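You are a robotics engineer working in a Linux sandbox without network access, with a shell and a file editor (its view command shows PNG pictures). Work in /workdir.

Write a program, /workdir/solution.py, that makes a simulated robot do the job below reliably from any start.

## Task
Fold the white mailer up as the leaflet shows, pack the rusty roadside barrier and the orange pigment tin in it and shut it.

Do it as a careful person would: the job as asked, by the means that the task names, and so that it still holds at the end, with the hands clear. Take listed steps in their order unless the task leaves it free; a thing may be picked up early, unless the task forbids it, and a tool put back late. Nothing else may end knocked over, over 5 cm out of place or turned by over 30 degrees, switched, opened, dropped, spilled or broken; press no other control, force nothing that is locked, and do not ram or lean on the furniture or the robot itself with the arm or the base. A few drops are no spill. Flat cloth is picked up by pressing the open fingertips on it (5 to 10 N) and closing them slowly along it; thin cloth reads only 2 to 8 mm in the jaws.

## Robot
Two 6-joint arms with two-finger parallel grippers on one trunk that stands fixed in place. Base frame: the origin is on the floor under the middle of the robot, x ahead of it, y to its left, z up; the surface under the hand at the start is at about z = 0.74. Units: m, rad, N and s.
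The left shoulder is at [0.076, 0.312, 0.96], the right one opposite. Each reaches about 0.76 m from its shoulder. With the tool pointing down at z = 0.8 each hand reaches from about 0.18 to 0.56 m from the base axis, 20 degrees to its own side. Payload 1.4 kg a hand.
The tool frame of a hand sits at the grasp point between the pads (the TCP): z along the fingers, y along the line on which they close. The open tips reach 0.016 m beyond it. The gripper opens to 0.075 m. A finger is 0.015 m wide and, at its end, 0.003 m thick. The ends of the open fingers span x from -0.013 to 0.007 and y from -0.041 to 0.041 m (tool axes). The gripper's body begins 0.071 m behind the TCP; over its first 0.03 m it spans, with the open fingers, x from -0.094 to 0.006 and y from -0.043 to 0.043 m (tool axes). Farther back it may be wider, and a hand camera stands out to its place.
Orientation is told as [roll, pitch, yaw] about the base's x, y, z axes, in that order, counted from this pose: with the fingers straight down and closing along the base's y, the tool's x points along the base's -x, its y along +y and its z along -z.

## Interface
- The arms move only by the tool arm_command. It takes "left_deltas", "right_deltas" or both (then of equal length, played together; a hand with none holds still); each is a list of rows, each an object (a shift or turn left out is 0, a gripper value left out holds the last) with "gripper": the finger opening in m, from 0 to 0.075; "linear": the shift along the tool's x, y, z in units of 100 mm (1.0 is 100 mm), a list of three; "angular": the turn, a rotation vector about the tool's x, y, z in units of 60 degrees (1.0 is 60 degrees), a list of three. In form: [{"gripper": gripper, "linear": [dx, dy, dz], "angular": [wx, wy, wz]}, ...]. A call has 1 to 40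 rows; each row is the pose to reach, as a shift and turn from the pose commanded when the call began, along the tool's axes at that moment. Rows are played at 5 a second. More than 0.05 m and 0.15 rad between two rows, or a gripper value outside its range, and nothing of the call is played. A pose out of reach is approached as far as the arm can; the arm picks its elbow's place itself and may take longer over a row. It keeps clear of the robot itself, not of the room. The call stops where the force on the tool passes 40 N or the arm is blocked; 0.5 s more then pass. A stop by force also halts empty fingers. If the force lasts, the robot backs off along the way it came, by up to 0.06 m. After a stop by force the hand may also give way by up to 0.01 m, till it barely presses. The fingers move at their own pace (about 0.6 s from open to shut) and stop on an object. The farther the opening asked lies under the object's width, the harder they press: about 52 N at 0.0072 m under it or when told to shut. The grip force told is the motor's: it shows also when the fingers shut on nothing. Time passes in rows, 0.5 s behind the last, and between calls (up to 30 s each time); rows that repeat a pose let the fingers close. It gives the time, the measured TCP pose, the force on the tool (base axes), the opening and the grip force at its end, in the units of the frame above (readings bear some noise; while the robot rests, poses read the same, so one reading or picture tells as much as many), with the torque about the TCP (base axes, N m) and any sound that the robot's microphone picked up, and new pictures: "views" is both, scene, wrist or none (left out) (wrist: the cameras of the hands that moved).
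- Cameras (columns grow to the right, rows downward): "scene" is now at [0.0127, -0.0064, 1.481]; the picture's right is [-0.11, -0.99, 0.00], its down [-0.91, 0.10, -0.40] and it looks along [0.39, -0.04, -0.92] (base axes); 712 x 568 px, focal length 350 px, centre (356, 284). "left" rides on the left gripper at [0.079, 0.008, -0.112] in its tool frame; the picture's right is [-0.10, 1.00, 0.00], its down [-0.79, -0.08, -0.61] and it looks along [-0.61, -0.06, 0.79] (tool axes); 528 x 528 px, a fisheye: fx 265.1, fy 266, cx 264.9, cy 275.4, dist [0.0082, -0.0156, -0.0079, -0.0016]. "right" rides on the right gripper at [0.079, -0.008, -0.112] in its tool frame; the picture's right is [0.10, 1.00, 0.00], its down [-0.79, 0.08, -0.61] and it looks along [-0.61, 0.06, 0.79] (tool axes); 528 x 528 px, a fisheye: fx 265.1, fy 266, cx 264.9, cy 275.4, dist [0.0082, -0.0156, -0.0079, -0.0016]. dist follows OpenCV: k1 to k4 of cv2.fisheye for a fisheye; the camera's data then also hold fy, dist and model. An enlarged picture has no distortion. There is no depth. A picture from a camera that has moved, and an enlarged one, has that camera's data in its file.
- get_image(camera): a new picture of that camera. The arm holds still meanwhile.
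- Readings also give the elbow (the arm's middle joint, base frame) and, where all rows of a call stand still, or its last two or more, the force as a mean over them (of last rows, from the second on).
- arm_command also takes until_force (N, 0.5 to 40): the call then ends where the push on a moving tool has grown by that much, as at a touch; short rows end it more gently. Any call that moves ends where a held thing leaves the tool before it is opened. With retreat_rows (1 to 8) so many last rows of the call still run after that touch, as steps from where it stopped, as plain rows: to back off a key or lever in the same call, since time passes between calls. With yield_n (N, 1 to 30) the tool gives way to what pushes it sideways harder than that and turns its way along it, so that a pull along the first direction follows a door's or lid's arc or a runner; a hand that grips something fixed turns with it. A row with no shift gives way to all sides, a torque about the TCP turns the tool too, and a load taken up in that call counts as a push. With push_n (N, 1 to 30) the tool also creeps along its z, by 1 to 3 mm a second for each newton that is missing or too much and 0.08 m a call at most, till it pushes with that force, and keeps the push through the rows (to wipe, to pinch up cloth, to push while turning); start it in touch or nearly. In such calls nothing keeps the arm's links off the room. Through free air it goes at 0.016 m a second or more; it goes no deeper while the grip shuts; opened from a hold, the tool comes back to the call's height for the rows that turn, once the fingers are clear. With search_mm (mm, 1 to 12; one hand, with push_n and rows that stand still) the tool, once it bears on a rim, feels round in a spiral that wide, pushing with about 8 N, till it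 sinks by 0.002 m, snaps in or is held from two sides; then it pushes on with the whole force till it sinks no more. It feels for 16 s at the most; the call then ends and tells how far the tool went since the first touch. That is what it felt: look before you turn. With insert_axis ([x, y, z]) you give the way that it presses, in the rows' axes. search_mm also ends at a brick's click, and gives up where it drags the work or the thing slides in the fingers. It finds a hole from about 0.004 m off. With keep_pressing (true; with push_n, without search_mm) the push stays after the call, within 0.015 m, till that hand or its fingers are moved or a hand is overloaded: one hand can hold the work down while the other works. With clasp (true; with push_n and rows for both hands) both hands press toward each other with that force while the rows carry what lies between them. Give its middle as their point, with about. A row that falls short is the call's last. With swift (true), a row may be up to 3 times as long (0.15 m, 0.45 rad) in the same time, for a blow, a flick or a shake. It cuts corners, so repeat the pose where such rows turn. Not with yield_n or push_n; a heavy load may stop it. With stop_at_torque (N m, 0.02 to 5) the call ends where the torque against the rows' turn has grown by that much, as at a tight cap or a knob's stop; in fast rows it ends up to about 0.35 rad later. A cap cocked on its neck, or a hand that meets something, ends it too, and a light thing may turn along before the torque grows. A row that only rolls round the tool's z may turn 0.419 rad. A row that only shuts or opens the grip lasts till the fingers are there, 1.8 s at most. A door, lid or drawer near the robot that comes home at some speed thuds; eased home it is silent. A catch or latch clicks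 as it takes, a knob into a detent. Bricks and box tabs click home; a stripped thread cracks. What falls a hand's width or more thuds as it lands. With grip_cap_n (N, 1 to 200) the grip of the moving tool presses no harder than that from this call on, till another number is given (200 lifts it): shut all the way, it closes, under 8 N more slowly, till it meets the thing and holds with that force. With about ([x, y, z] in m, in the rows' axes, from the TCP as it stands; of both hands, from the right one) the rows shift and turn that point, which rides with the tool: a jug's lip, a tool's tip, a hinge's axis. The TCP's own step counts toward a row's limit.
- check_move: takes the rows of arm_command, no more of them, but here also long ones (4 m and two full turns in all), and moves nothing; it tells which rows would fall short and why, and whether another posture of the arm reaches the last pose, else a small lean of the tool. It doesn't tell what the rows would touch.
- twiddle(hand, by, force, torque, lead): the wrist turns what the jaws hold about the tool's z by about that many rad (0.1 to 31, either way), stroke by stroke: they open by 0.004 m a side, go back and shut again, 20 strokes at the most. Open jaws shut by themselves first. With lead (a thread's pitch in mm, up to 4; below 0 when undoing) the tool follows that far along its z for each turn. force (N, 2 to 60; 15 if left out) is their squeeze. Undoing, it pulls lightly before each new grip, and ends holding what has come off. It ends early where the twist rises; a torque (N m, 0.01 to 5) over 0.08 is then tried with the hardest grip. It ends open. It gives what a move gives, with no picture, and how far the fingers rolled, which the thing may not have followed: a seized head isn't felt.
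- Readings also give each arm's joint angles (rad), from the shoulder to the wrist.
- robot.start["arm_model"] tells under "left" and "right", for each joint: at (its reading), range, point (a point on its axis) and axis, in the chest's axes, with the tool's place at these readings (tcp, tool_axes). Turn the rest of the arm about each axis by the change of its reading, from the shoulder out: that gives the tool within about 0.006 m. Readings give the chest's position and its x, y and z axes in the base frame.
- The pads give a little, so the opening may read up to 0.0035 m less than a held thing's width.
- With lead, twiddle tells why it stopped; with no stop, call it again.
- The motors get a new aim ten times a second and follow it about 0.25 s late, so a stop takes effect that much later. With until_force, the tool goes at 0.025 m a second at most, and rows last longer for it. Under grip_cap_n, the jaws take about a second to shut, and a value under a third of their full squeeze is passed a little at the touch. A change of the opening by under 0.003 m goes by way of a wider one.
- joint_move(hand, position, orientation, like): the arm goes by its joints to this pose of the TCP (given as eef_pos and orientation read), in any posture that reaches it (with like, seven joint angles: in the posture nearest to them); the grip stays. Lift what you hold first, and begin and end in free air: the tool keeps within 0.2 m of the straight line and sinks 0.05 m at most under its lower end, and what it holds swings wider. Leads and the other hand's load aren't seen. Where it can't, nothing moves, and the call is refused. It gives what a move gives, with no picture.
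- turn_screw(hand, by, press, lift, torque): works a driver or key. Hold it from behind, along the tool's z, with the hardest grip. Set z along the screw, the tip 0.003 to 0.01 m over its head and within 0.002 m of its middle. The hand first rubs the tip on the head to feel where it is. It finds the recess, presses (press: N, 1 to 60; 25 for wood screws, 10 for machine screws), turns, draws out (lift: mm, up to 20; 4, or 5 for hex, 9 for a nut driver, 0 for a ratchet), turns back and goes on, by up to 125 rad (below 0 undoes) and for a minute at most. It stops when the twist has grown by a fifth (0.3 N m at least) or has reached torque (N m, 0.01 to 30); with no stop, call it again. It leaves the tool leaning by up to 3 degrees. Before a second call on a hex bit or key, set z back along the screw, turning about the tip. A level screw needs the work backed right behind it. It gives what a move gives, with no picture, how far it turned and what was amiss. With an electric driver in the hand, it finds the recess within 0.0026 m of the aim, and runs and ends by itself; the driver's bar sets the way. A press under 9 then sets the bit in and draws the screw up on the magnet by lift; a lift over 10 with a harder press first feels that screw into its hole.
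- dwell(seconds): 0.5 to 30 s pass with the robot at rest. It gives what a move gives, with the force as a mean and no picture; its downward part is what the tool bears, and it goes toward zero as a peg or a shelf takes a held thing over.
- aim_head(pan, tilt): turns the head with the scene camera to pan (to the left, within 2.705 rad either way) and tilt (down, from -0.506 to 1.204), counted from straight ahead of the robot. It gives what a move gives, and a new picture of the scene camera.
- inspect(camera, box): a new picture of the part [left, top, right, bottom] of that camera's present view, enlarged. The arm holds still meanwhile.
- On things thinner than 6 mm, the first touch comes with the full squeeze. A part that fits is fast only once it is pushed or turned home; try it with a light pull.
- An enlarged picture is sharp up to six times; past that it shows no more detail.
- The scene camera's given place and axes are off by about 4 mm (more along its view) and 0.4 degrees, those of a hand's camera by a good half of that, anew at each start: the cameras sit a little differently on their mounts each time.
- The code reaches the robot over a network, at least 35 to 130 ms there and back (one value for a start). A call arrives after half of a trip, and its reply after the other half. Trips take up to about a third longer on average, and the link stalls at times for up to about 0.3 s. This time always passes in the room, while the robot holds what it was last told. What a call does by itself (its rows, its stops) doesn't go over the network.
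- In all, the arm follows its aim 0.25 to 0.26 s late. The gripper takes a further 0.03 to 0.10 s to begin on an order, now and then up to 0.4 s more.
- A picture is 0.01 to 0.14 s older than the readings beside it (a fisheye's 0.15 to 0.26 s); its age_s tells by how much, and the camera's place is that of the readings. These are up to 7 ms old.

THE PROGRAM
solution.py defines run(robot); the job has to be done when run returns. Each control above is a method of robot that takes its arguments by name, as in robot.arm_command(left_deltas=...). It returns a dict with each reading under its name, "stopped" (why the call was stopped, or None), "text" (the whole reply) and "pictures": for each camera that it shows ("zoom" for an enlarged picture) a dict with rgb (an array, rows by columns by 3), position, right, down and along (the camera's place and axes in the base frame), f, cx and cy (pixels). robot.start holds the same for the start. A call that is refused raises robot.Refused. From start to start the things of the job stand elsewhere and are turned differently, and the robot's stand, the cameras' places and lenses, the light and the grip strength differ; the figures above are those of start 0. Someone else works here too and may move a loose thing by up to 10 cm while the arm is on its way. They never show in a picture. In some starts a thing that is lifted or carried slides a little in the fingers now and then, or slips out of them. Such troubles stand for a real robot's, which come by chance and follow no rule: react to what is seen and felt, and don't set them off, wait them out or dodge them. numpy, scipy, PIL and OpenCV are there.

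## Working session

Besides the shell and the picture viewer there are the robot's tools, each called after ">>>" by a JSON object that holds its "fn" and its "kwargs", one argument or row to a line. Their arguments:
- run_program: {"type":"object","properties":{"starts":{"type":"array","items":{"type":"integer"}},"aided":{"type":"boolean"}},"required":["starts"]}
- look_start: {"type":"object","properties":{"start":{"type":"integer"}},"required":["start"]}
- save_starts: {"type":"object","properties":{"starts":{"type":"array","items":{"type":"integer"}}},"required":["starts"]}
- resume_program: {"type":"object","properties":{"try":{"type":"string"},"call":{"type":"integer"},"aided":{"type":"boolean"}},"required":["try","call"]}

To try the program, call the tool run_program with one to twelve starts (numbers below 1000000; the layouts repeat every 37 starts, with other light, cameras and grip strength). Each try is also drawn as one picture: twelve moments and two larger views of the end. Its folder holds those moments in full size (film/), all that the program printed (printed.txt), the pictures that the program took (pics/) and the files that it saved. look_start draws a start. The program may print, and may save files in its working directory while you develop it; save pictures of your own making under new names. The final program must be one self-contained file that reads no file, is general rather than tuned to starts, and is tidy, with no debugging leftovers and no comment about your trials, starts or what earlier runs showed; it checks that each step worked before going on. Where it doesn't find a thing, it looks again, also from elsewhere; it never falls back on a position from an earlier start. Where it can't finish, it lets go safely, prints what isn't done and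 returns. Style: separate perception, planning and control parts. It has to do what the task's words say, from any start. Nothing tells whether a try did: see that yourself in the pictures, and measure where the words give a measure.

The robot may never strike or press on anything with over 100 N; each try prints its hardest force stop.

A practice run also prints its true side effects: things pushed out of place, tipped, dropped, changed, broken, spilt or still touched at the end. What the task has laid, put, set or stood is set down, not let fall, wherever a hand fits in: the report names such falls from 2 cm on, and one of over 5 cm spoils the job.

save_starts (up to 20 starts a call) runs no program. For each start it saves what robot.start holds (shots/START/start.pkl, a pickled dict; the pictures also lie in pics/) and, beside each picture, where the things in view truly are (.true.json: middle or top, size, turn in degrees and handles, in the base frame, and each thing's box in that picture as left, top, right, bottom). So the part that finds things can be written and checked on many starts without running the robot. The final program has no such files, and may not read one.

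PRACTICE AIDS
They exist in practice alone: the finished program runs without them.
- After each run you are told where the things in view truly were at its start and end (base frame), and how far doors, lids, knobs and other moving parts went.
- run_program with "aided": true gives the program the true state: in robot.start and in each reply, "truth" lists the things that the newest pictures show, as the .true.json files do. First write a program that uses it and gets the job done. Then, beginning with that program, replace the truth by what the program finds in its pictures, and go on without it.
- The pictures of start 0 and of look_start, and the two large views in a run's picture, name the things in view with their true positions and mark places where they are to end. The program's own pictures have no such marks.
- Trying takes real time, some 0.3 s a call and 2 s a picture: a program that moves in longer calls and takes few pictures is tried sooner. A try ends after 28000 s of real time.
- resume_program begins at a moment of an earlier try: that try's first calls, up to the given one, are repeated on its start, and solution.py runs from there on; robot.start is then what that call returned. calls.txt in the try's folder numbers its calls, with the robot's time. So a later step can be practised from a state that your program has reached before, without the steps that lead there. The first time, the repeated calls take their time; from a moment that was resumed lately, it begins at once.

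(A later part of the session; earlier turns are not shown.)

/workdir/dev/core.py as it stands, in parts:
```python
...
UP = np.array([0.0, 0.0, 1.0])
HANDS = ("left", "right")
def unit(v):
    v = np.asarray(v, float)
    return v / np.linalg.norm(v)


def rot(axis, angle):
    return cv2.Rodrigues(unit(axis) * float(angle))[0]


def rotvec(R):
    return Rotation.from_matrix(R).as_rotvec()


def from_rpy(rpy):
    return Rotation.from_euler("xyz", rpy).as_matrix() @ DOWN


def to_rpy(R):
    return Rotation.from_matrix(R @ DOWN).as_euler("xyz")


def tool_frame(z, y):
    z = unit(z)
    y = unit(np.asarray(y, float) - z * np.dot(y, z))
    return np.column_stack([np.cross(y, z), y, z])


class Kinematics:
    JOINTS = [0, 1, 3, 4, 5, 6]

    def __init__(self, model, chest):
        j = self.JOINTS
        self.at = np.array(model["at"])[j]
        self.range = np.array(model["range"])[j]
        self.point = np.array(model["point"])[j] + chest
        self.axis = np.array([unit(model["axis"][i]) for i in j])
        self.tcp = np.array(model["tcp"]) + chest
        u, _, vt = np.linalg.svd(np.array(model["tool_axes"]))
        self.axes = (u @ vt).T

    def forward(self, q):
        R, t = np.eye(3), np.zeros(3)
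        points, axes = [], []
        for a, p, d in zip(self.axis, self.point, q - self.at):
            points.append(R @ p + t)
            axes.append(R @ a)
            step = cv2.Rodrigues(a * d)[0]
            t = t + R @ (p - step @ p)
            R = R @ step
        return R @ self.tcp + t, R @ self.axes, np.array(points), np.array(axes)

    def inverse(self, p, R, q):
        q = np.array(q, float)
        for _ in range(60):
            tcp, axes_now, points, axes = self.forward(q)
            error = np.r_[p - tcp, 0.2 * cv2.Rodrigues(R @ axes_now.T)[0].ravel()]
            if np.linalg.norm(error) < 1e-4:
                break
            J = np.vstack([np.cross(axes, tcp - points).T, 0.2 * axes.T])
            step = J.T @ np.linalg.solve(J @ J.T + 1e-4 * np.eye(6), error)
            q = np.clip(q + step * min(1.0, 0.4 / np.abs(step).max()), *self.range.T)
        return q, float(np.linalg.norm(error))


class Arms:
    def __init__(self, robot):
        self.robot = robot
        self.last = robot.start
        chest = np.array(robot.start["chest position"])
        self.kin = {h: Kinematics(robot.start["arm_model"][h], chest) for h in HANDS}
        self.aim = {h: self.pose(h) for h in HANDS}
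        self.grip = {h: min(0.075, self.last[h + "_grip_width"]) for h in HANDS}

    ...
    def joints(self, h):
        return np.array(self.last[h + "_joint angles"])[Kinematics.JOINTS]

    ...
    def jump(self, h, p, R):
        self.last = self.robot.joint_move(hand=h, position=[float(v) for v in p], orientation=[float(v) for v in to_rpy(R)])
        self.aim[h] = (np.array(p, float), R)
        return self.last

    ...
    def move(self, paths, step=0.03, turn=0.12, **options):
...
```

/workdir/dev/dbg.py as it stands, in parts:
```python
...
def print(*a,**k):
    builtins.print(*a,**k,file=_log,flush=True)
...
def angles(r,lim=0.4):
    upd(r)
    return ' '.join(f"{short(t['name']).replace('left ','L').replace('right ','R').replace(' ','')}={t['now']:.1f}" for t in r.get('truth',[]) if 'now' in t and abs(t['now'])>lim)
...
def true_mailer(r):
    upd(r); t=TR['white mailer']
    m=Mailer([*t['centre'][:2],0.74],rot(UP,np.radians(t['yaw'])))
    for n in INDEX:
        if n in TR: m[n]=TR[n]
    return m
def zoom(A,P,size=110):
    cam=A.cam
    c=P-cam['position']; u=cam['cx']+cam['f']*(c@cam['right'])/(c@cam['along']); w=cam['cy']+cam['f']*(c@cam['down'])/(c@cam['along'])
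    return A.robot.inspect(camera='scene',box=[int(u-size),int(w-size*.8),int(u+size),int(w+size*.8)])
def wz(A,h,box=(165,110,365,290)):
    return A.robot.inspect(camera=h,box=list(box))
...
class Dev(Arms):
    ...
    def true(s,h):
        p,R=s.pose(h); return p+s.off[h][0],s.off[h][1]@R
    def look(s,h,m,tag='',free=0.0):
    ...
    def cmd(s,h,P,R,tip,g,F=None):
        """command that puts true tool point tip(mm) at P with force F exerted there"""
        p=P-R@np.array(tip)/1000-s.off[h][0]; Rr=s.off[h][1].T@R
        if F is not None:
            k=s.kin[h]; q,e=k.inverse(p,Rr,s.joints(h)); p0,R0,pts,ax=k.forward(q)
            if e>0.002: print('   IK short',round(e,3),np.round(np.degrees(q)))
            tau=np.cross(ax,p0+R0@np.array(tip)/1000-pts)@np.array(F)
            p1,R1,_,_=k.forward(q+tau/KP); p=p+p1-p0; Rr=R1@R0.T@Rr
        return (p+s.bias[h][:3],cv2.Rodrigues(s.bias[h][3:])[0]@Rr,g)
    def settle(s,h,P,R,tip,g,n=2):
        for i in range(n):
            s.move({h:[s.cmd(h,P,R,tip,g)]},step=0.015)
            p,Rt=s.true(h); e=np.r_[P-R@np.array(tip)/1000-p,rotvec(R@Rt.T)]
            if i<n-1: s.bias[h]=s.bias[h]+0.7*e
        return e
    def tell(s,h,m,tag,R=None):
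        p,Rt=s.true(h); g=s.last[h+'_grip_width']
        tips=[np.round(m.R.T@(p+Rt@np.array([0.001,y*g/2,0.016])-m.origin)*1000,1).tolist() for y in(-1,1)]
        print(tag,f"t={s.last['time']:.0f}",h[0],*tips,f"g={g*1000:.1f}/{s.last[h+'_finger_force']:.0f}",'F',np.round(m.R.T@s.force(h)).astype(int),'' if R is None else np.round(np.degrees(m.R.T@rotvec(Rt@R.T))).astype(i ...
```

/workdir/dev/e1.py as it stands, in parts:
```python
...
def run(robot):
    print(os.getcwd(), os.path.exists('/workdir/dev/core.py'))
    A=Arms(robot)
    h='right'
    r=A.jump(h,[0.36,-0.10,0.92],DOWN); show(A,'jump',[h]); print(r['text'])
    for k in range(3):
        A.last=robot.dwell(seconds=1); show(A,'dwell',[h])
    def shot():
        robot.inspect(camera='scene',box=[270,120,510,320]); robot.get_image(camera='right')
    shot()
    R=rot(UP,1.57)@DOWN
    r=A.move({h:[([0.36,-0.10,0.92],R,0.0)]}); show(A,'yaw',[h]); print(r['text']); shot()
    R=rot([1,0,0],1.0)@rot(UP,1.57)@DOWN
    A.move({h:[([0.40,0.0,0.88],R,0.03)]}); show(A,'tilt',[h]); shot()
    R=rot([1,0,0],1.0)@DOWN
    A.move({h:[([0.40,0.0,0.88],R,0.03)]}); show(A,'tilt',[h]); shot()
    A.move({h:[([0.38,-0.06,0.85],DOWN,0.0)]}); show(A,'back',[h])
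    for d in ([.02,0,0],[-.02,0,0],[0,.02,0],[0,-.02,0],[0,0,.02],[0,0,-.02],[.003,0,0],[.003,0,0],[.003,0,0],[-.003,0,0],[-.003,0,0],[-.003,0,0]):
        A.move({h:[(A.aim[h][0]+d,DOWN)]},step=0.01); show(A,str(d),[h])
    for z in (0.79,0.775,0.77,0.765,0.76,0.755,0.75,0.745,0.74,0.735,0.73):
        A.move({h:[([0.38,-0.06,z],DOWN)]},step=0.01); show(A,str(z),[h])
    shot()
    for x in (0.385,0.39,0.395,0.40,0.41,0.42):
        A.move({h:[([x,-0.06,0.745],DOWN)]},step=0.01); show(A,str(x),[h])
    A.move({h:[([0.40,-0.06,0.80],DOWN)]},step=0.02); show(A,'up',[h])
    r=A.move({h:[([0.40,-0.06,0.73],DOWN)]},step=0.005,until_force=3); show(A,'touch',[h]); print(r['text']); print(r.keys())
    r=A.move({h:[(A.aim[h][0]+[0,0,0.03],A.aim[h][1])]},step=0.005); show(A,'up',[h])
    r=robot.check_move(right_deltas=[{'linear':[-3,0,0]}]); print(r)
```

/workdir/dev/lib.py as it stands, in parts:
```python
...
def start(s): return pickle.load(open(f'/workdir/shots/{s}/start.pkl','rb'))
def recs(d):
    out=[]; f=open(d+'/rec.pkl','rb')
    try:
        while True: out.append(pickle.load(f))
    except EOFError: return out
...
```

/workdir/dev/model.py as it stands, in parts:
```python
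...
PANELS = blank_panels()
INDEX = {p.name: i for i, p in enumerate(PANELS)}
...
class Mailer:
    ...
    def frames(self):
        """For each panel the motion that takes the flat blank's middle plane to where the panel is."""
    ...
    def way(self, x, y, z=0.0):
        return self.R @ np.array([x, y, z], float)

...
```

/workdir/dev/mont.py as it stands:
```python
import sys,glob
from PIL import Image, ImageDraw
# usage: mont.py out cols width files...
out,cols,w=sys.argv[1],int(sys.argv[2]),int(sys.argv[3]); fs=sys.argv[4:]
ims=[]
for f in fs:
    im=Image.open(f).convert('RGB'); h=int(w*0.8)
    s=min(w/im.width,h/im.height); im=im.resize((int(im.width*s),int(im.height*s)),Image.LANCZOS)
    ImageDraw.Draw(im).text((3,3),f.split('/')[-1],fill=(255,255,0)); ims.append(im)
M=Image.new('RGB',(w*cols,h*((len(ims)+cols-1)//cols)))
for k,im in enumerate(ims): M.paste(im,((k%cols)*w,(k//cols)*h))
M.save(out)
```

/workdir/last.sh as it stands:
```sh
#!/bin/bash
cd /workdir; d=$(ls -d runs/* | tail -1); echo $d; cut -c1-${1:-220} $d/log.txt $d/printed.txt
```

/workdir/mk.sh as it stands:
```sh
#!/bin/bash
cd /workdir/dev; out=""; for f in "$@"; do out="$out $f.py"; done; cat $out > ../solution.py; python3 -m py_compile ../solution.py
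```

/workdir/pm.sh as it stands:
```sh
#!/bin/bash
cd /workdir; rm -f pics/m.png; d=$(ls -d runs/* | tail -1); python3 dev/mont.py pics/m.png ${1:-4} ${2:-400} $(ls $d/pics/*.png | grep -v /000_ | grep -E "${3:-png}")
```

```bash
cd /workdir; python3 - <<'E'
s=open('dev/core.py').read()
a=s.index('class Kinematics'); b=s.index('class Arms')
new='''class Kinematics:
    """One arm in closed form. Its angles are swing, shoulder, elbow, wrist pitch, wrist yaw and roll."""

    UPPER, FORE, FORE_BEND, WRIST = 0.264, np.hypot(0.245, 0.06), np.arctan2(0.06, 0.245), 0.074
    SHOULDER = np.array([0.02, 0.96])
    TCP = np.array([0.044, 0.0, 0.1663])
    LOW = np.radians([-145, -88, 2, -88, -88, -118])
    HIGH = np.radians([145, 118, 175, 88, 88, 118])
    STIFFNESS = np.array([80.0, 80.0, 80.0, 10.0, 10.0, 10.0])

    def __init__(self, hand):
        self.side = 1 if hand == "left" else -1
        self.base = np.array([0.06, 0.3 * self.side, 0.0])

    def from_reading(self, angles):
        swing, shoulder, _, elbow, pitch, yaw, roll = angles
        return np.array([-self.side * swing, shoulder, elbow, pitch, self.side * (yaw - np.pi / 2), -self.side * roll])

    def forward(self, q):
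        """The TCP, the tool's axes, and a point and the axis of each joint."""
        q = np.asarray(q, float)[..., None]
        swing, shoulder, elbow, pitch, yaw, roll = (q[..., i, :] for i in range(6))
        ahead = np.concatenate([np.cos(swing), np.sin(swing), 0 * swing], -1)
        across = np.cross(UP, ahead)

        def dipped(angle):
            return ahead * np.cos(angle) - UP * np.sin(angle)
        fore = shoulder + elbow - np.pi / 2
        link, back = dipped(fore + pitch), dipped(fore + pitch - np.pi / 2)
        points = [self.base + 0 * ahead, self.base + ahead * self.SHOULDER[0] + UP * self.SHOULDER[1]]
        points.append(points[-1] + self.UPPER * dipped(shoulder - np.pi / 2))
        points.append(points[-1] + self.FORE * dipped(fore - self.FORE_BEND))
        points += [points[-1] + self.WRIST * link] * 2
        z = link * np.cos(yaw) + across * np.sin(yaw)
        x = -back * np.cos(roll) - np.cross(z, back) * np.sin(roll)
        R = np.stack([x, np.cross(z, x), z], -1)
        axes = [UP + 0 * ahead, across, across, across, back, z]
        return points[-1] + R @ self.TCP, R, np.stack(points, -2), np.stack(axes, -2)

    def inverse(self, p, R):
        """The angles for a pose, and how far (rad) they keep from the limits; below 0 it is out of reach."""
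        wrist = p - R @ self.TCP - self.base
        swing = np.arctan2(wrist[..., 1], wrist[..., 0])
        ahead = np.stack([np.cos(swing), np.sin(swing), 0 * swing], -1)
        z = R[..., 2]
        yaw = np.arcsin(np.clip(np.sum(z * np.cross(UP, ahead), -1), -1, 1))
        dip = (np.arctan2(-z[..., 2], np.sum(z * ahead, -1)) + np.pi / 2) % (2 * np.pi) - np.pi / 2
        back = ahead * np.sin(dip)[..., None] + UP * np.cos(dip)[..., None]
        roll = np.arctan2(-np.sum(np.cross(z, back) * R[..., 0], -1), -np.sum(back * R[..., 0], -1))
        out = np.hypot(wrist[..., 0], wrist[..., 1]) - self.WRIST * np.cos(dip) - self.SHOULDER[0]
        rise = wrist[..., 2] + self.WRIST * np.sin(dip) - self.SHOULDER[1]
        span = np.hypot(out, rise)
        bend = np.arccos(np.clip((span ** 2 - self.UPPER ** 2 - self.FORE ** 2) / (2 * self.UPPER * self.FORE), -1, 1))
        shoulder = np.arctan2(out, rise) - np.arctan2(self.FORE * np.sin(bend), self.UPPER + self.FORE * np.cos(bend))
        elbow = bend + self.FORE_BEND
        q = np.stack([swing, shoulder, elbow, dip - (shoulder + elbow - np.pi / 2), yaw, roll], -1)
        margin = np.minimum(q - self.LOW, self.HIGH - q).min(-1)
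        return q, np.minimum(margin, (self.UPPER + self.FORE - 0.004 - span) * 6)


'''
s=s[:a]+new+s[b:]
s=s.replace('''        chest = np.array(robot.start["chest position"])
        self.kin = {h: Kinematics(robot.start["arm_model"][h], chest) for h in HANDS}''','''        self.kin = {h: Kinematics(h) for h in HANDS}''')
s=s.replace('''np.array(self.last[h + "_joint angles"])[Kinematics.JOINTS]''','''self.kin[h].from_reading(self.last[h + "_joint angles"])''')
open('dev/core.py','w').write(s)
s=open('dev/dbg.py').read()
s=s.replace("q,e=k.inverse(p,Rr,s.joints(h))","q,e=k.inverse(p,Rr)").replace("if e>0.002:","if e<0:")
open('dev/dbg.py','w').write(s)
E
cat > dev/t4.py <<'E'
exec(open('/workdir/dev/lib.py').read())
rs=[x for x in recs('runs/015_start11')+recs('runs/014_start11') if x['kind']=='play']
k=Kinematics('right'); T=[];D=[]
for x in rs:
    r=x['r']; q=k.from_reading(r['right_joint angles']); p,R,pts,ax=k.forward(q)
    pr,Rr=np.array(r['right_eef_pos']),from_rpy(r['right_orientation'])
    qi,mg=k.inverse(pr,Rr); qc,mg=k.inverse(*x['aim']['right'])
    tau=np.cross(ax,p-pts)@np.array(r['right_force'])+ax@np.array(r['right_wrist_torque'])
    if mg>0: T.append(tau); D.append(q-qc)
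    if len(T)%5==0: print(np.round((pr-p)*1000,1),np.round(np.degrees(rotvec(Rr@R.T)),1),np.round(np.degrees(qi-q),1),mg.round(2),tau.round(2),np.degrees(q-qc).round(1))
T=np.array(T);D=np.array(D)
for j in range(6):
    a=np.polyfit(D[:,j],T[:,j],1); print(j,a,np.std(T[:,j]-np.polyval(a,D[:,j])),np.std(T[:,j]))
st=start(3); k=Kinematics('left'); q=k.from_reading(st['left_joint angles']); print(k.forward(q)[0],st['left_eef_pos'],to_rpy(k.forward(q)[1]),st['left_orientation'])
E
python3 dev/t4.py
```

```text
[ 0.2 -0.3  0.3] [ 0. -0. -0.] [-0.1 -0.1  0.  -0.   0.  -0. ] 0.69 [-0.14  0.01  0.45  0.37 -0.07 -0.04] [ 0.1 -0.2 -0.2  0.3 -0.1 -0.2]
[ 0.4 -0.1  0. ] [ 0. -0.  0.] [-0.  -0.   0.  -0.1  0.  -0.1] 0.42 [-0.01 -6.14 -2.26  0.97 -0.03 -0.07] [-0.2 -5.6 -1.8  0.2 -0.4 -0.2]
[ 0.1 -0.1  0.2] [-0.  -0.  -0.1] [ 0.  -0.  -0.   0.1 -0.1  0.1] 0.68 [-0.09 -0.57 -0.5  -0.14 -0.05  0.02] [ 0.3 -0.5  0.  -0.1 -0.2  0.1]
[0.1 0.2 0.2] [0. 0. 0.] [-0.   0.  -0.1  0.1  0.  -0. ] 0.7 [ 0.38 -9.65 -5.04 -0.26  0.95  0.17] [-0.  -7.6 -3.8 -4.3  5.   0.8]
[0.4 0.1 0.3] [-0.  -0.1 -0.1] [ 0.  -0.1  0.  -0.1 -0.1  0.1] 0.34 [-0.25 -0.75 -0.53 -0.08 -0.03 -0.04] [ 0.  -0.3 -0.2  0.3 -0.3 -0.2]
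[ 0.4 -0.6 -0.4] [-0.  -0.1 -0. ] [-0.1  0.   0.1 -0.1 -0.1 -0. ] 0.38 [ 0.27 -3.08 -0.82  0.95  0.06 -0.04] [ 0.3 -2.8 -0.9  1.2  0.6  0.2]
0 [33.6104  0.0172] 0.29538592362382593 0.32298673154759155
1 [71.0707 -0.0447] 0.8261910225601624 3.706793770789762
2 [70.4752 -0.1604] 1.34783511695776 2.2169039783686557
3 [21.3993  0.1821] 1.0720844505043252 1.2890094020314509
4 [10.7552  0.0133] 0.09555989002340685 0.3540034719964717
5 [15.1016  0.0005] 0.10794017369795757 0.16202349135926924
[0.3129 0.1174 0.9724] [0.313, 0.1174, 0.9722] [ 0.0014 -0.0039 -0.001 ] [0.002, -0.004, -0.002]
```

```bash
cd /workdir; cat >> dev/dbg.py <<'E'
class Crease:
    """frame at a crease: origin on crease (mid plane), o = outward when flat, n = inside normal, a = axis"""
    def __init__(s,m,name):
        P=PANELS[INDEX[name]]; R,t=m.frames()[INDEX[P.parent]]
        s.c=t+R@P.pivot; s.o=R@P.outward; s.n=R[:,2]; s.a=R@P.axis
    def turn(s,a): return rot(s.a,np.radians(a))
    def p(s,along,r,a=0,up=0): return s.c+s.a*along/1000+s.turn(a)@(s.o*r+s.n*up)/1000
def pick_frame(A,h,P,z,y,a,pitch):
    """of the two flips the one with better roll; pitch (deg) leans the tip along +a"""
    z=unit(z)*np.cos(np.radians(pitch))+a*np.sin(np.radians(pitch))
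    Rs=[tool_frame(z,y),tool_frame(z,-y)]
    return min(Rs,key=lambda R:abs(A.kin[h].inverse(P,R)[0][5]))
def pinch_fold(A,h,m,name,along,L,pitch,tops,P=16,N=8,first=True,pics=False):
    C=Crease(m,name); R0=pick_frame(A,h,C.c,-C.n,C.o,C.a,pitch); sg=-np.sign(R0[:,1]@C.o)
    tx=1+5*np.clip(-R0[2,0]/0.15,-1,1)
    g=0.075; tip=(tx,sg*g*500,16); R=C.turn(-3)@R0; r0=L+4-75
    if first: A.jump(h,*A.cmd(h,C.p(along,r0,0,80),R,tip,g)[:2]); A.look(h,m)
    A.settle(h,C.p(along,r0,0,25),R,tip,g); A.look(h,m)
    A.settle(h,C.p(along,r0,0,9),R,tip,g,3); A.tell(h,m,'hover',R)
    A.move({h:[A.cmd(h,C.p(along,r0,0,1.5),R,tip,g),A.cmd(h,C.p(along,r0+20,0,.5),R,(tx,sg*17,16),g,-C.n*P)]},step=0.004); A.tell(h,m,'press',R)
    A.move({h:[(*A.aim[h],0.04)]*2},grip_cap_n=N); A.tell(h,m,'close',R)
    g=A.last[h+'_grip_width']; tip=(tx,sg*g*500,16); p,Rt=A.true(h); P0=p+Rt@np.array(tip)/1000; P0[2]=0.743
    for a in tops:
        R=C.turn(a)@R0; A.move({h:[A.cmd(h,P0,R,tip,0.04,-C.n*P)]},step=0.006,turn=0.06); A.tell(h,m,f'a{a}',R)
        if pics: wz(A,h,(130,100,400,300))
    A.move({h:[A.cmd(h,P0,R,tip,0.075,-C.n*5),A.cmd(h,P0+UP*0.07,R,tip,0.075)]},step=0.01,grip_cap_n=200); A.tell(h,m,'off',R)
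E
cat > dev/e6.py <<'E'
def run(robot):
    A=Dev(robot); m=true_mailer(robot.start); h='left'
    C=Crease(m,'front'); print(C.a,m.way(1,0,0)); s=np.sign(C.a@m.way(1,0,0))
    pinch_fold(A,h,m,'front',-25*s,65,15*s,(8,16,30,42,55))
    m=true_mailer(A.last); C=Crease(m,'front'); A.look(h,m); m=true_mailer(A.last); zoom(A,m.origin)
    def hold(a,r,g,F=None):
        R=C.turn(a)@R0; return A.cmd(h,C.p(-25*s,r,a),R,(0,0,0),g,F)
    R0=C.turn(-60)@pick_frame(A,h,C.c,-C.turn(60)@C.o,C.turn(60)@C.n,C.a,15*s)
    a0=max(m['front'],20)
    def pre(r,g):
        return A.cmd(h,C.p(-25*s,r,a0),C.turn(45)@R0,(0,0,0),g)
    A.move({h:[(pre(100,0.03)[0]+UP*0.04,pre(100,0.03)[1],0.03),pre(90,0.03)]}); A.look(h,m)
    A.move({h:[pre(90,0.03),pre(52,0.03)]},step=0.008); A.tell(h,m,'in'); wz(A,h,(130,100,400,300))
    A.move({h:[hold(45,50,0.02),hold(45,50,0.0),hold(45,50,0.0)]},step=0.008,grip_cap_n=25); A.tell(h,m,'grip')
    a=45
    for top in (75,100,120,135,150):
        path=[hold(b,50,0,-UP*4) for b in np.arange(a,top+1,5)]
        A.move({h:path},step=0.01,turn=0.1); A.tell(h,m,f'top{top}'); print('   T',np.round(m.R.T@A.last[h+'_wrist_torque'],2))
        A.move({h:[hold(top-5,50,0.075)]*4},step=0.01); A.tell(h,m,f'  open')
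        A.move({h:[hold(top-20,50,0.075)]},step=0.01); A.tell(h,m,f'  free')
        a=top-30
        if top==120:
            for t in (5,25): A.last=robot.dwell(seconds=t); print('  dwell',angles(A.last))
        A.move({h:[hold(a,50,0.075),hold(a,50,0.0),hold(a,50,0.0)]},step=0.01); A.tell(h,m,f'  regrip')
    A.move({h:[hold(a,50,0.05),hold(a,130,0.05)]},step=0.01); A.tell(h,m,f'end'); zoom(A,m.origin); robot.get_image(camera=h)
E
./mk.sh core model vision dbg e6
```

```text
(no output)
```

>>> {"fn": "run_program", "kwargs": {
  "starts": [0],
  "aided": true
}}

```text
start 0: the program ran to its end; ended at 122 s after 48 calls; force stops 0; side effects: none; picture: runs/016_start0/film.png
truly, at the start (base frame, m): white mailer middle [0.445, 0.142, 0.741], turned -52.0 degrees; rusty roadside barrier middle [0.484, -0.181, 0.752], turned 99.0 degrees; white mailer inside top [0.448, 0.144, 0.743], turned -52.0 degrees; orange pigment tin middle [0.58, -0.167, 0.749], turned 85.0 degrees; green rag middle [0.427, -0.524, 0.761], its own corners [[0.432, -0.464, 0.742], [0.345, -0.499, 0.742], [0.502, -0.503, 0.764], [0.529, -0.512, 0.741]], 24% lying open; white mailer left inner wall middle [0.32, 0.301, 0.741], turned to 0.0 degrees (shut 90.0, open 0.0); white mailer left wall top middle [0.342, 0.273, 0.741], turned to 0.0 degrees (shut 90.0, open 0.0); white mailer left back ear middle [0.442, 0.295, 0.741], turned to 0.0 degrees (shut 90.0, open 0.0); white mailer left lid wing middle [0.523, 0.345, 0.741], turned to 0.0 degrees (shut 90.0, open 0.0); white mailer left outer wall middle [0.364, 0.245, 0.741], turned to 0.0 degrees (shut 90.0, open 0.0); orange t-shirt middle [0.672, -0.572, 0.784], its own corners (two of the hem,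 then the upper outer ends) [[0.578, -0.581, 0.743], [0.682, -0.553, 0.742], [0.591, -0.701, 0.752], [0.603, -0.513, 0.741]], the middle of its top edge [0.782, -0.605, 0.745], 12% lying open; white mailer left front ear middle [0.296, 0.181, 0.741], turned to -0.0 degrees (shut 90.0, open 0.0); white mailer lid middle [0.592, 0.257, 0.741], turned to -0.0 degrees (shut 90.0, open 0.0); white mailer back wall middle [0.519, 0.2, 0.741], turned to -0.0 degrees (shut 90.0, open 0.0)
truly, at the end (base frame, m): white mailer middle [0.488, 0.179, 0.742], turned -55.0 degrees; rusty roadside barrier middle [0.484, -0.181, 0.752], turned 99.0 degrees; white mailer inside top [0.492, 0.181, 0.743], turned -55.0 degrees; orange pigment tin middle [0.58, -0.167, 0.749], turned 85.0 degrees; white mailer front wall middle [0.412, 0.125, 0.745], turned to 6.7 degrees (shut 90.0, open 0.0); white mailer left front ear middle [0.342, 0.225, 0.745], turned to 0.0 degrees (shut 90.0, open 0.0); white mailer left outer wall middle [0.413, 0.286, 0.742], turned to 0.0 degrees (shut 90.0, open 0.0); white mailer right front ear middle [0.484, 0.025, 0.745], turned to 0.0 degrees (shut 90.0, open 0.0); white mailer back wall middle [0.565, 0.233, 0.742], turned to -0.2 degrees (shut 90.0, open 0.0); white mailer left wall top middle [0.392, 0.315, 0.742], turned to -0.0 degrees (shut 90.0, open 0.0); white mailer right outer wall middle [0.564, 0.072, 0.742], turned to 0.0 degrees (shut 90.0, open 0.0); white mailer left back ear middle [0.493, 0.332, 0.742], turned to 0.0 degrees (shut 90.0, open 0.0); green rag middle [0.427, -0.524, 0.761], its own corners [[0.432, -0.464, 0.742], [0.345, -0.499, 0.742], [0.502, -0.503, 0.764], [0.529, -0.512, 0.741]], 24% lying open; white mailer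 left inner wall middle [0.371, 0.344, 0.742], turned to 0.0 degrees (shut 90.0, open 0.0); white mailer right wall top middle [0.585, 0.043, 0.742], turned to -0.0 degrees (shut 90.0, open 0.0); white mailer right back ear middle [0.635, 0.132, 0.742], turned to 0.1 degrees (shut 90.0, open 0.0)
truly, parts that move: white mailer left inner wall turns from 90 (shut) to 0 (open) degrees: 0 at the start, 0 to 0 on the way, 0 at the end; white mailer left wall top turns from 90 (shut) to 0 (open) degrees: 0 at the start, 0 to 0 on the way, -0 at the end; white mailer left back ear turns from 90 (shut) to 0 (open) degrees: 0 at the start, 0 to 0 on the way, 0 at the end; white mailer left lid wing turns from 90 (shut) to 0 (open) degrees: 0 at the start, 0 to 0 on the way, 0 at the end; white mailer left outer wall turns from 90 (shut) to 0 (open) degrees: 0 at the start, 0 to 0.1 on the way, 0 at the end; white mailer left front ear turns from 90 (shut) to 0 (open) degrees: -0 at the start, -0 to -0 on the way, 0 at the end; white mailer lid turns from 90 (shut) to 0 (open) degrees: -0 at the start, -0 to -0 on the way, -0 at the end; white mailer back wall turns from 90 (shut) to 0 (open) degrees: -0 at the start, -0.7 to -0 on the way, -0.2 at the end
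```

```bash
cd /workdir; ./last.sh; ./pm.sh 4 450 zoom
```

```text
runs/016_start0
[-0.6157  0.788   0.    ] [ 0.6157 -0.788   0.    ]
mount [ 0.0013  0.0019 -0.0013]
  look  l 222/234 [-2.7 -6.3  3.5] [-1.9 -2.6 -0.7]
  look  l 193/202 [-2.6 -8.3  2.5] [-1.9 -2.6 -0.7]
hover t=7 l [-20.9, -130.0, 6.5] [-20.8, -55.0, 10.4] g=75.1/0 F [ 1 -1  1] [0 0 0]    ([445, 142, 741], -52.0, 0)
press t=11 l [-22.9, -132.0, 0.8] [-22.8, -57.2, 2.9] g=74.8/0 F [-3 -1 18] [-1  0  0]    ([445, 142, 741], -52.0, 0)
close t=16 l [-22.9, -130.7, 0.9] [-22.7, -59.9, 2.9] g=70.8/6 F [-1  0 17] [-1  0  0]    ([445, 141, 741], -52.0, 0)
a8 t=18 l [-22.6, -128.9, 12.8] [-22.5, -62.8, 3.7] g=66.7/9 F [-1 -2 16] [0 0 0]   front=9.6 ([445, 141, 741], -52.0, 0)
a16 t=19 l [-22.2, -126.9, 22.2] [-22.0, -63.0, 4.4] g=66.4/7 F [-2 -4 17] [0 0 0]   front=17.6 ([445, 141, 741], -52.0, 0)
a30 t=22 l [-20.7, -104.5, 27.8] [-20.3, -66.9, 6.7] g=43.2/0 F [ 3  5 13] [ 1 -1  0]   front=6.5 ([446, 142, 742], -52.0, 0)
a42 t=23 l [-20.2, -95.6, 33.5] [-19.5, -66.4, 8.4] g=38.6/0 F [-2 -4 14] [ 1 -1  0]   front=6.6 ([445, 142, 742], -52.0, 0)
a55 t=24 l [-18.7, -87.3, 41.5] [-17.8, -64.8, 10.5] g=38.3/0 F [-4 -7 15] [ 1 -2  0]   front=6.6 ([445, 142, 742], -52.0, 0)
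off t=28 l [-25.6, -101.0, 127.4] [-25.7, -58.2, 65.7] g=75.1/0 F [ 6  5 -2] [0 0 0]   front=6.8 ([446, 147, 742], -53.0, 0)
  look  l 163/172 [-1.6 -3.  -5.5] [-1.  -3.8 -0.7]
  look  l 316/353 [-10.6  -5.6  -0.3] [-2.5 -1.3 -1.1]
in t=35 l [-18.1, -112.6, 0.7] [-18.2, -91.2, 21.9] g=30.2/1 F [ 1 -2  3]    front=8.0 ([456, 151, 742], -52.0, 0)
grip t=37 l [-25.2, -86.8, 21.7] [-25.2, -86.8, 21.7] g=0.0/26 F [ 0  0 -1]    front=9.6 ([479, 172, 742], -54.0, 0)
top75 t=40 l [-35.2, -78.4, 20.4] [-35.2, -78.4, 20.4] g=0.0/26 F [-5 -1 -1]    front=9.6 ([479, 172, 742], -54.0, 0)
   T [ 0.07 -0.04  0.02]
  open t=41 l [-25.1, -108.2, 18.3] [-24.8, -37.4, 43.3] g=75.1/0 F [0 0 0]    front=9.6 ([479, 172, 742], -54.0, 0)
  free t=43 l [-22.9, -111.2, 8.2] [-22.6, -49.3, 50.8] g=75.1/0 F [-5  1  1]    front=9.6 ([479, 172, 742], -54.0, 0)
  regrip t=47 l [-24.5, -85.6, 23.9] [-24.5, -85.6, 23.9] g=0.0/30 F [-1  0  1]    front=9.6 ([479, 172, 742], -54.0, 0)
top100 t=50 l [-30.3, -58.2, 26.1] [-30.3, -58.2, 26.1] g=0.0/30 F [-4 -4  1]    front=9.6 ([479, 172, 742], -54.0, 0)
   T [ 0.12 -0.02  0.  ]
  open t=52 l [-24.8, -96.1, 35.9] [-24.5, -21.4, 28.2] g=75.1/0 F [ 2  2 -1]    front=9.6 ([479, 172, 742], -54.0, 0)
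  free t=53 l [-24.0, -104.2, 26.3] [-23.9, -30.1, 38.5] g=75.1/0 F [ 4  1 -1]    front=9.6 ([479, 172, 742], -54.0, 0)
  regrip t=58 l [-25.1, -73.8, 30.0] [-25.1, -73.8, 30.0] g=0.0/32 F [ 1  1 -1]    front=9.6 ([479, 172, 742], -54.0, 0)
top120 t=61 l [-27.0, -41.9, 18.7] [-27.0, -41.9, 18.7] g=0.0/32 F [-3 -4  1]    front=9.6 ([479, 172, 742], -54.0, 0)
   T [0.1  0.02 0.04]
  open t=62 l [-24.1, -81.2, 45.7] [-24.2, -13.5, 13.2] g=75.1/0 F [2 2 0]    front=9.6 ([479, 172, 742], -54.0, 0)
  free t=64 l [-24.2, -92.5, 38.9] [-24.1, -18.7, 25.0] g=75.1/0 F [ 5  5 -1]    front=9.6 ([479, 172, 742], -54.0, 0)
  dwell front=9.6
  dwell front=9.6
  regrip t=99 l [-24.3, -61.6, 33.4] [-24.3, -61.6, 33.4] g=0.0/10 F [-1  0 -1]    front=9.6 ([479, 172, 742], -54.0, 0)
top135 t=102 l [-26.0, -31.5, 10.1] [-26.0, -31.5, 10.1] g=0.0/10 F [2 2 0]    front=9.6 ([479, 172, 742], -54.0, 0)
   T [ 0.03  0.05 -0.  ]
  open t=104 l [-24.2, -76.8, 59.4] [-25.6, -23.0, 8.4] g=74.2/0 F [2 2 1]    front=9.6 ([484, 176, 742], -54.0, 0)
  free t=105 l [-23.8, -80.3, 45.6] [-23.7, -13.3, 13.2] g=74.5/0 F [ 3  4 -2]    front=9.6 ([486, 177, 742], -54.0, 0)
  regrip t=109 l [-25.1, -52.8, 32.2] [-25.1, -52.8, 32.2] g=0.0/20 F [0 0 0]    front=9.6 ([486, 177, 742], -54.0, 0)
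   IK short -0.117 [ -7.  81.  39.  95. -46.  51.]
   IK short -0.413 [ -6.  96.  14. 112. -48.  55.]
top150 t=112 l [-23.9, -30.5, 13.0] [-23.9, -30.5, 13.0] g=0.0/20 F [-6 -9  6]    front=7.9 ([486, 177, 742], -54.0, 0)
   T [ 0.08  0.02 -0.  ]
  open t=114 l [-21.3, -72.6, 71.1] [-24.9, -29.2, 10.6] g=74.5/0 F [3 2 3]    front=4.0 back=-0.7 ([486, 177, 742], -54.0, 0)
  free t=115 l [-24.3, -79.7, 51.5] [-25.7, -19.3, 7.5] g=74.8/0 F [ 5  8 -2]    front=6.7 ([488, 179, 742], -55.0, 0)
  regrip t=119 l [-25.3, -51.1, 30.3] [-25.3, -51.1, 30.3] g=0.0/12 F [1 0 0]    front=6.7 ([488, 179, 742], -55.0, 0)
end t=122 l [-25.0, -43.4, 110.3] [-25.9, 1.5, 89.1] g=49.6/0 F [-1 -1 -1]    front=6.7 ([488, 179, 742], -55.0, 0)
```

View /workdir/pics/m.png

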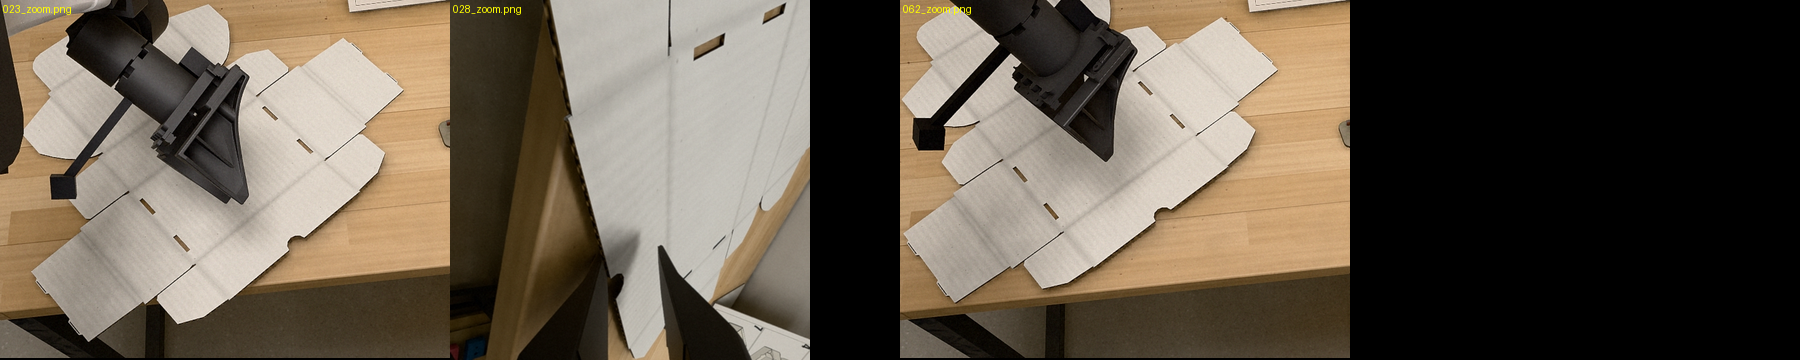

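```bash
cd /workdir; cat > dev/e6.py <<'E'
def run(robot):
    A=Dev(robot); m=true_mailer(robot.start); h='left'
    C=Crease(m,'front'); s=np.sign(C.a@m.way(1,0,0))
    pinch_fold(A,h,m,'front',-25*s,65,15*s,(5,10,15,19,23,27,31,35,40),P=24,N=13)
    m=true_mailer(A.last)
    pinch_fold(A,h,m,'front',-25*s,65,15*s,(10,20,25,30,35,40,45,50),P=20,N=10,first=False)
    m=true_mailer(A.last)
    pinch_fold(A,h,m,'front',-25*s,65,15*s,(10,20,30,40,50),P=20,N=10,first=False)
E
./mk.sh core model vision dbg e6
```

```text
(no output)
```

>>> {"fn": "run_program", "kwargs": {
  "starts": [0],
  "aided": true
}}

```text
start 0: the program ran to its end; ended at 84 s after 51 calls; force stops 0; side effects: none; picture: runs/017_start0/film.png
truly, at the start (base frame, m): white mailer middle [0.445, 0.142, 0.741], turned -52.0 degrees; rusty roadside barrier middle [0.484, -0.181, 0.752], turned 99.0 degrees; white mailer inside top [0.448, 0.144, 0.743], turned -52.0 degrees; orange pigment tin middle [0.58, -0.167, 0.749], turned 85.0 degrees; green rag middle [0.427, -0.524, 0.761], its own corners [[0.432, -0.464, 0.742], [0.345, -0.499, 0.742], [0.502, -0.503, 0.764], [0.529, -0.512, 0.741]], 24% lying open; white mailer left inner wall middle [0.32, 0.301, 0.741], turned to 0.0 degrees (shut 90.0, open 0.0); white mailer left wall top middle [0.342, 0.273, 0.741], turned to 0.0 degrees (shut 90.0, open 0.0); white mailer left back ear middle [0.442, 0.295, 0.741], turned to 0.0 degrees (shut 90.0, open 0.0); white mailer left lid wing middle [0.523, 0.345, 0.741], turned to 0.0 degrees (shut 90.0, open 0.0); white mailer left outer wall middle [0.364, 0.245, 0.741], turned to 0.0 degrees (shut 90.0, open 0.0); orange t-shirt middle [0.672, -0.572, 0.784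], its own corners (two of the hem, then the upper outer ends) [[0.578, -0.581, 0.743], [0.682, -0.553, 0.742], [0.591, -0.701, 0.752], [0.603, -0.513, 0.741]], the middle of its top edge [0.782, -0.605, 0.745], 12% lying open; white mailer left front ear middle [0.296, 0.181, 0.741], turned to -0.0 degrees (shut 90.0, open 0.0); white mailer lid middle [0.592, 0.257, 0.741], turned to -0.0 degrees (shut 90.0, open 0.0); white mailer back wall middle [0.519, 0.2, 0.741], turned to -0.0 degrees (shut 90.0, open 0.0)
truly, at the end (base frame, m): white mailer middle [0.441, 0.143, 0.742], turned -52.0 degrees; rusty roadside barrier middle [0.484, -0.181, 0.752], turned 99.0 degrees; white mailer inside top [0.444, 0.145, 0.743], turned -52.0 degrees; orange pigment tin middle [0.58, -0.167, 0.749], turned 85.0 degrees; white mailer front wall middle [0.375, 0.092, 0.766], turned to 49.0 degrees (shut 90.0, open 0.0); white mailer left front ear middle [0.301, 0.189, 0.765], turned to 0.0 degrees (shut 90.0, open 0.0); white mailer left outer wall middle [0.36, 0.246, 0.742], turned to 0.3 degrees (shut 90.0, open 0.0); white mailer right front ear middle [0.451, -0.004, 0.765], turned to 0.0 degrees (shut 90.0, open 0.0); white mailer left wall top middle [0.338, 0.274, 0.742], turned to -0.0 degrees (shut 90.0, open 0.0); white mailer back wall middle [0.515, 0.2, 0.742], turned to -0.0 degrees (shut 90.0, open 0.0); white mailer right outer wall middle [0.521, 0.039, 0.742], turned to 0.1 degrees (shut 90.0, open 0.0); white mailer left back ear middle [0.439, 0.296, 0.742], turned to 0.0 degrees (shut 90.0, open 0.0); white mailer left inner wall middle [0.316, 0.302, 0.742], turned to -0.0 degrees (shut 90.0, open 0.0); green rag middle [0.427, -0.524, 0.761], its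 own corners [[0.432, -0.464, 0.742], [0.345, -0.499, 0.742], [0.502, -0.503, 0.764], [0.529, -0.512, 0.741]], 24% lying open; white mailer right wall top middle [0.543, 0.011, 0.742], turned to -0.1 degrees (shut 90.0, open 0.0); white mailer right back ear middle [0.589, 0.103, 0.742], turned to 0.1 degrees (shut 90.0, open 0.0)
truly, parts that move: white mailer left inner wall turns from 90 (shut) to 0 (open) degrees: 0 at the start, 0 to 0 on the way, -0 at the end; white mailer left wall top turns from 90 (shut) to 0 (open) degrees: 0 at the start, 0 to 0 on the way, -0 at the end; white mailer left back ear turns from 90 (shut) to 0 (open) degrees: 0 at the start, 0 to 0 on the way, 0 at the end; white mailer left lid wing turns from 90 (shut) to 0 (open) degrees: 0 at the start, 0 to 0 on the way, 0 at the end; white mailer left outer wall turns from 90 (shut) to 0 (open) degrees: 0 at the start, 0 to 0.4 on the way, 0.3 at the end; white mailer left front ear turns from 90 (shut) to 0 (open) degrees: -0 at the start, -0 to -0 on the way, 0 at the end; white mailer lid turns from 90 (shut) to 0 (open) degrees: -0 at the start, -0 to -0 on the way, -0 at the end; white mailer back wall turns from 90 (shut) to 0 (open) degrees: -0 at the start, -0.1 to -0 on the way, -0 at the end
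```

```bash
cd /workdir; ./last.sh
```

```text
runs/017_start0
mount [ 0.0013  0.0019 -0.0013]
  look  l 222/234 [-2.7 -6.3  3.5] [-1.9 -2.6 -0.7]
  look  l 193/202 [-2.8 -8.6  2.7] [-1.8 -2.6 -0.7]
hover t=7 l [-19.6, -129.8, 7.3] [-19.8, -54.8, 11.4] g=75.1/0 F [0 0 0] [0 0 0]    ([445, 142, 741], -52.0, 0)
press t=12 l [-23.5, -132.4, 0.8] [-23.3, -57.6, 2.8] g=74.8/0 F [-3  0 26] [-1  0  0]    ([445, 142, 741], -52.0, 0)
close t=18 l [-23.9, -131.3, 0.6] [-23.4, -60.8, 2.4] g=70.5/9 F [-1 -1 26] [-2  0  0]    ([445, 141, 741], -52.0, 0)
a5 t=19 l [-23.5, -129.9, 8.1] [-23.4, -59.9, 2.9] g=70.2/9 F [-2 -3 25] [1 0 0]   front=6.0 ([445, 141, 741], -52.0, 0)
a10 t=20 l [-23.2, -129.0, 14.6] [-23.1, -60.3, 3.3] g=69.6/14 F [-2 -3 24] [1 0 0]   front=11.7 ([445, 141, 741], -52.0, 0)
a15 t=21 l [-22.9, -127.2, 21.2] [-22.8, -60.1, 4.2] g=69.3/12 F [-3 -4 25] [1 0 0]   front=17.3 ([445, 141, 741], -52.0, 0)
a19 t=22 l [-22.9, -125.4, 26.4] [-22.8, -59.5, 5.0] g=69.3/11 F [-2 -4 25] [1 0 0]   front=21.6 ([445, 141, 741], -52.0, 0)
a23 t=24 l [-22.2, -123.0, 31.5] [-22.0, -59.4, 5.3] g=68.7/9 F [-4 -4 26] [1 0 0]   front=26.5 ([445, 141, 741], -52.0, 0)
a27 t=25 l [-21.8, -120.6, 36.2] [-21.6, -60.5, 6.0] g=67.3/9 F [-1 -4 26] [0 0 0]   front=30.7 ([445, 141, 741], -52.0, 0)
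a31 t=27 l [-21.4, -119.0, 39.1] [-20.8, -67.0, 6.9] g=61.2/9 F [-3 -4 25] [-1 -1  0]   front=33.2 ([445, 141, 741], -52.0, 0)
a35 t=28 l [-20.8, -116.5, 42.8] [-20.3, -66.4, 7.6] g=61.2/9 F [-2 -6 25] [ 0 -1  0]   front=36.7 ([445, 141, 741], -52.0, 0)
a40 t=29 l [-20.3, -112.4, 47.6] [-19.7, -65.8, 7.9] g=61.2/9 F [-2 -5 25] [ 0 -1  0]   front=41.9 ([445, 141, 741], -52.0, 0)
off t=33 l [-25.2, -117.0, 115.1] [-25.1, -59.8, 66.4] g=75.1/0 F [ 3  2 -3] [0 0 0]   front=14.9 ([447, 145, 742], -52.0, 0)
  look  l 177/188 [-1.1 -7.4  3.1] [-1.9 -2.5 -0.1]
hover t=38 l [-20.0, -130.6, 7.9] [-19.9, -55.6, 11.8] g=75.1/0 F [0 1 1] [0 0 0]   front=14.9 ([447, 145, 742], -52.0, 0)
press t=43 l [-21.8, -132.6, 1.4] [-21.9, -57.8, 3.5] g=74.8/0 F [ 0  4 21] [-1  0  0]   front=14.9 ([447, 145, 742], -52.0, 0)
close t=45 l [-21.7, -129.1, 1.0] [-21.2, -68.3, 3.2] g=60.9/12 F [-1  0 22] [-1  0  0]   front=14.9 ([444, 143, 742], -52.0, 0)
a10 t=46 l [-21.6, -127.1, 13.4] [-21.3, -67.2, 4.2] g=60.6/10 F [-3 -4 21] [1 0 0]   front=25.3 ([444, 143, 742], -52.0, 0)
a20 t=48 l [-20.6, -124.3, 24.5] [-20.4, -66.7, 5.6] g=60.6/9 F [-4 -4 22] [2 0 0]   front=34.9 ([444, 143, 741], -52.0, 0)
a25 t=49 l [-20.7, -121.7, 30.3] [-20.3, -66.4, 6.3] g=60.3/8 F [-5 -6 23] [2 0 0]   front=40.3 ([444, 143, 741], -52.0, 0)
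a30 t=50 l [-20.0, -119.1, 35.5] [-19.6, -66.3, 7.1] g=60.0/8 F [-2 -3 23] [2 0 0]   front=45.3 ([444, 143, 741], -52.0, 0)
a35 t=51 l [-19.4, -116.1, 41.0] [-19.0, -66.1, 7.9] g=60.0/7 F [ 0 -2 22] [1 0 0]   front=50.5 ([444, 143, 741], -52.0, 0)
a40 t=52 l [-18.5, -111.9, 46.4] [-18.0, -66.5, 9.4] g=58.6/11 F [ 1  0 23] [ 1 -1  0]   front=56.3 ([444, 143, 741], -52.0, 0)
a45 t=53 l [-18.1, -108.4, 50.5] [-17.6, -66.1, 10.0] g=58.6/11 F [-1 -3 24] [ 1 -1  0]   front=60.9 ([444, 143, 741], -52.0, 0)
a50 t=54 l [-17.3, -104.4, 54.9] [-16.5, -65.9, 10.7] g=58.6/11 F [-3 -4 24] [ 1 -1  0]   front=66.1 ([444, 143, 741], -52.0, 0)
off t=58 l [-22.7, -113.3, 120.8] [-22.9, -65.7, 63.5] g=74.5/0 F [ 0 -1 -1] [0 0 0]   front=30.9 ([445, 145, 742], -52.0, 0)
  look  l 174/186 [-1.8 -7.4  3.1] [-2.  -2.5 -0.1]
hover t=64 l [-19.6, -130.6, 7.9] [-19.8, -56.2, 11.7] g=74.5/0 F [0 0 1] [0 0 0]   front=30.9 ([445, 145, 742], -52.0, 0)
press t=68 l [-21.4, -132.3, 1.4] [-21.6, -58.2, 3.4] g=74.2/0 F [-5  2 22] [-1  0  0]   front=30.9 ([445, 145, 742], -52.0, 0)
close t=72 l [-20.9, -119.2, 1.3] [-21.0, -70.6, 3.3] g=48.7/7 F [ 0  0 22] [-1  0  0]   front=37.1 ([440, 141, 742], -52.0, 0)
a10 t=74 l [-20.9, -109.8, 9.7] [-20.8, -69.6, 4.1] g=40.6/5 F [-4 -2 20] [2 0 0]   front=57.3 ([440, 141, 741], -52.0, 0)
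a20 t=75 l [-19.2, -107.8, 16.6] [-19.1, -69.1, 6.4] g=40.0/2 F [3 1 4] [5 0 0] stopped in row 4 (left hand): the held thing left the tool; the commanded pose is now the measured one  front=65.0 ([441, 142, 741], -52.0, 
a30 t=78 l [-19.2, -102.8, 24.7] [-19.0, -68.1, 6.7] g=39.1/0 F [-4 -2 23] [ 3 -1  0]   front=78.1 ([441, 142, 741], -52.0, 0)
a40 t=79 l [-17.9, -98.3, 32.0] [-17.7, -67.7, 8.4] g=38.6/0 F [-3 -2 23] [ 2 -1  0]   front=88.5 ([441, 142, 741], -52.0, 0)
a50 t=81 l [-17.1, -92.7, 38.3] [-16.6, -66.8, 9.6] g=38.6/0 F [-2 -4 24] [ 2 -1  0]   front=98.4 ([441, 141, 741], -52.0, 0)
off t=84 l [-23.1, -111.1, 115.6] [-23.5, -62.7, 58.2] g=75.1/0 F [-5 -7  0] [0 0 0]   front=49.0 ([441, 143, 742], -52.0, 0)
```

```bash
cd /workdir
tail -3 runs/017_start0/calls.txt | cut -c1-200
cat > dev/e7.py <<'E'
def run(robot):
    A=Dev(robot); h='left'; A.cam=robot.get_image(camera='scene')['pictures']['scene']; m=true_mailer(robot.start)
    C=Crease(m,'front'); s=np.sign(C.a@m.way(1,0,0))
    R0=C.turn(-90)@pick_frame(A,h,C.c,-C.turn(90)@C.o,C.turn(90)@C.n,C.a,30*s)
    sg=np.sign((C.turn(90)@R0)[:,1]@C.o)
    A.jump(h,C.p(-25*s,130,80),C.turn(80)@R0); A.mount[h]=np.array([0.0013,0.0019,-0.0013]); A.look(h,m)
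    def hold(a,r,g,F=None,ta=None):
        return A.cmd(h,C.p(-25*s,r,a),C.turn(a if ta is None else ta)@R0,(0,0,16),g,F)
    a=m['front']
    A.move({h:[hold(a,85,0.03)]}); A.look(h,m)
    A.move({h:[hold(a,35,0.03)]},step=0.01); A.tell(h,m,'in')
    A.move({h:[hold(a,35,0.0)]*2},grip_cap_n=40); A.tell(h,m,'grip')
    for top in (70,90,110,130):
        A.move({h:[hold(b,35,0,-UP*8) for b in np.linspace(a,top,4)[1:]]},step=0.01,turn=0.1); A.tell(h,m,f'top{top}',C.turn(top)@R0); print('   T',np.round(m.R.T@A.last[h+'_wrist_torque'],2)); a=top
    zoom(A,m.origin)
    def push(a,r,g,ta,F):
        return A.cmd(h,C.p(-25*s,r,a,-1.5),C.turn(ta)@R0,(4,sg*g*500,16),g,F)
    def n(a): return C.turn(a)@C.n
    A.move({h:[push(130,35,g,130,n(130)*8-UP*4) for g in (0.005,0.01,0.015,0.02,0.025,0.03)]},step=0.01); A.tell(h,m,'open'); zoom(A,m.origin)
    for a,g,ta,f in ((140,.04,125,10),(150,.05,115,12),(160,.06,105,14),(170,.06,100,16),(175,.06,100,22),(178,.06,100,28)):
        A.move({h:[push(a,38,g,ta,-UP*f)]},step=0.005); A.tell(h,m,f'push{a}')
    zoom(A,m.origin)
    A.last=robot.dwell(seconds=3); A.tell(h,m,'dwell')
    for a,f in ((170,14),(160,10),(140,8),(120,4),(100,0),(70,0)):
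        A.move({h:[push(a,40,0.06,100,n(a)*f)]},step=0.008); A.tell(h,m,f'back{a}')
    A.move({h:[push(70,130,0.06,100,None)]},step=0.02); A.tell(h,m,'off'); zoom(A,m.origin); robot.get_image(camera=h)
    A.last=robot.dwell(seconds=30); A.tell(h,m,'dwell')
E
./mk.sh core model vision dbg e7
```

```text
49 79.1 s arm_command
50 80.6 s arm_command
51 84.2 s arm_command
```

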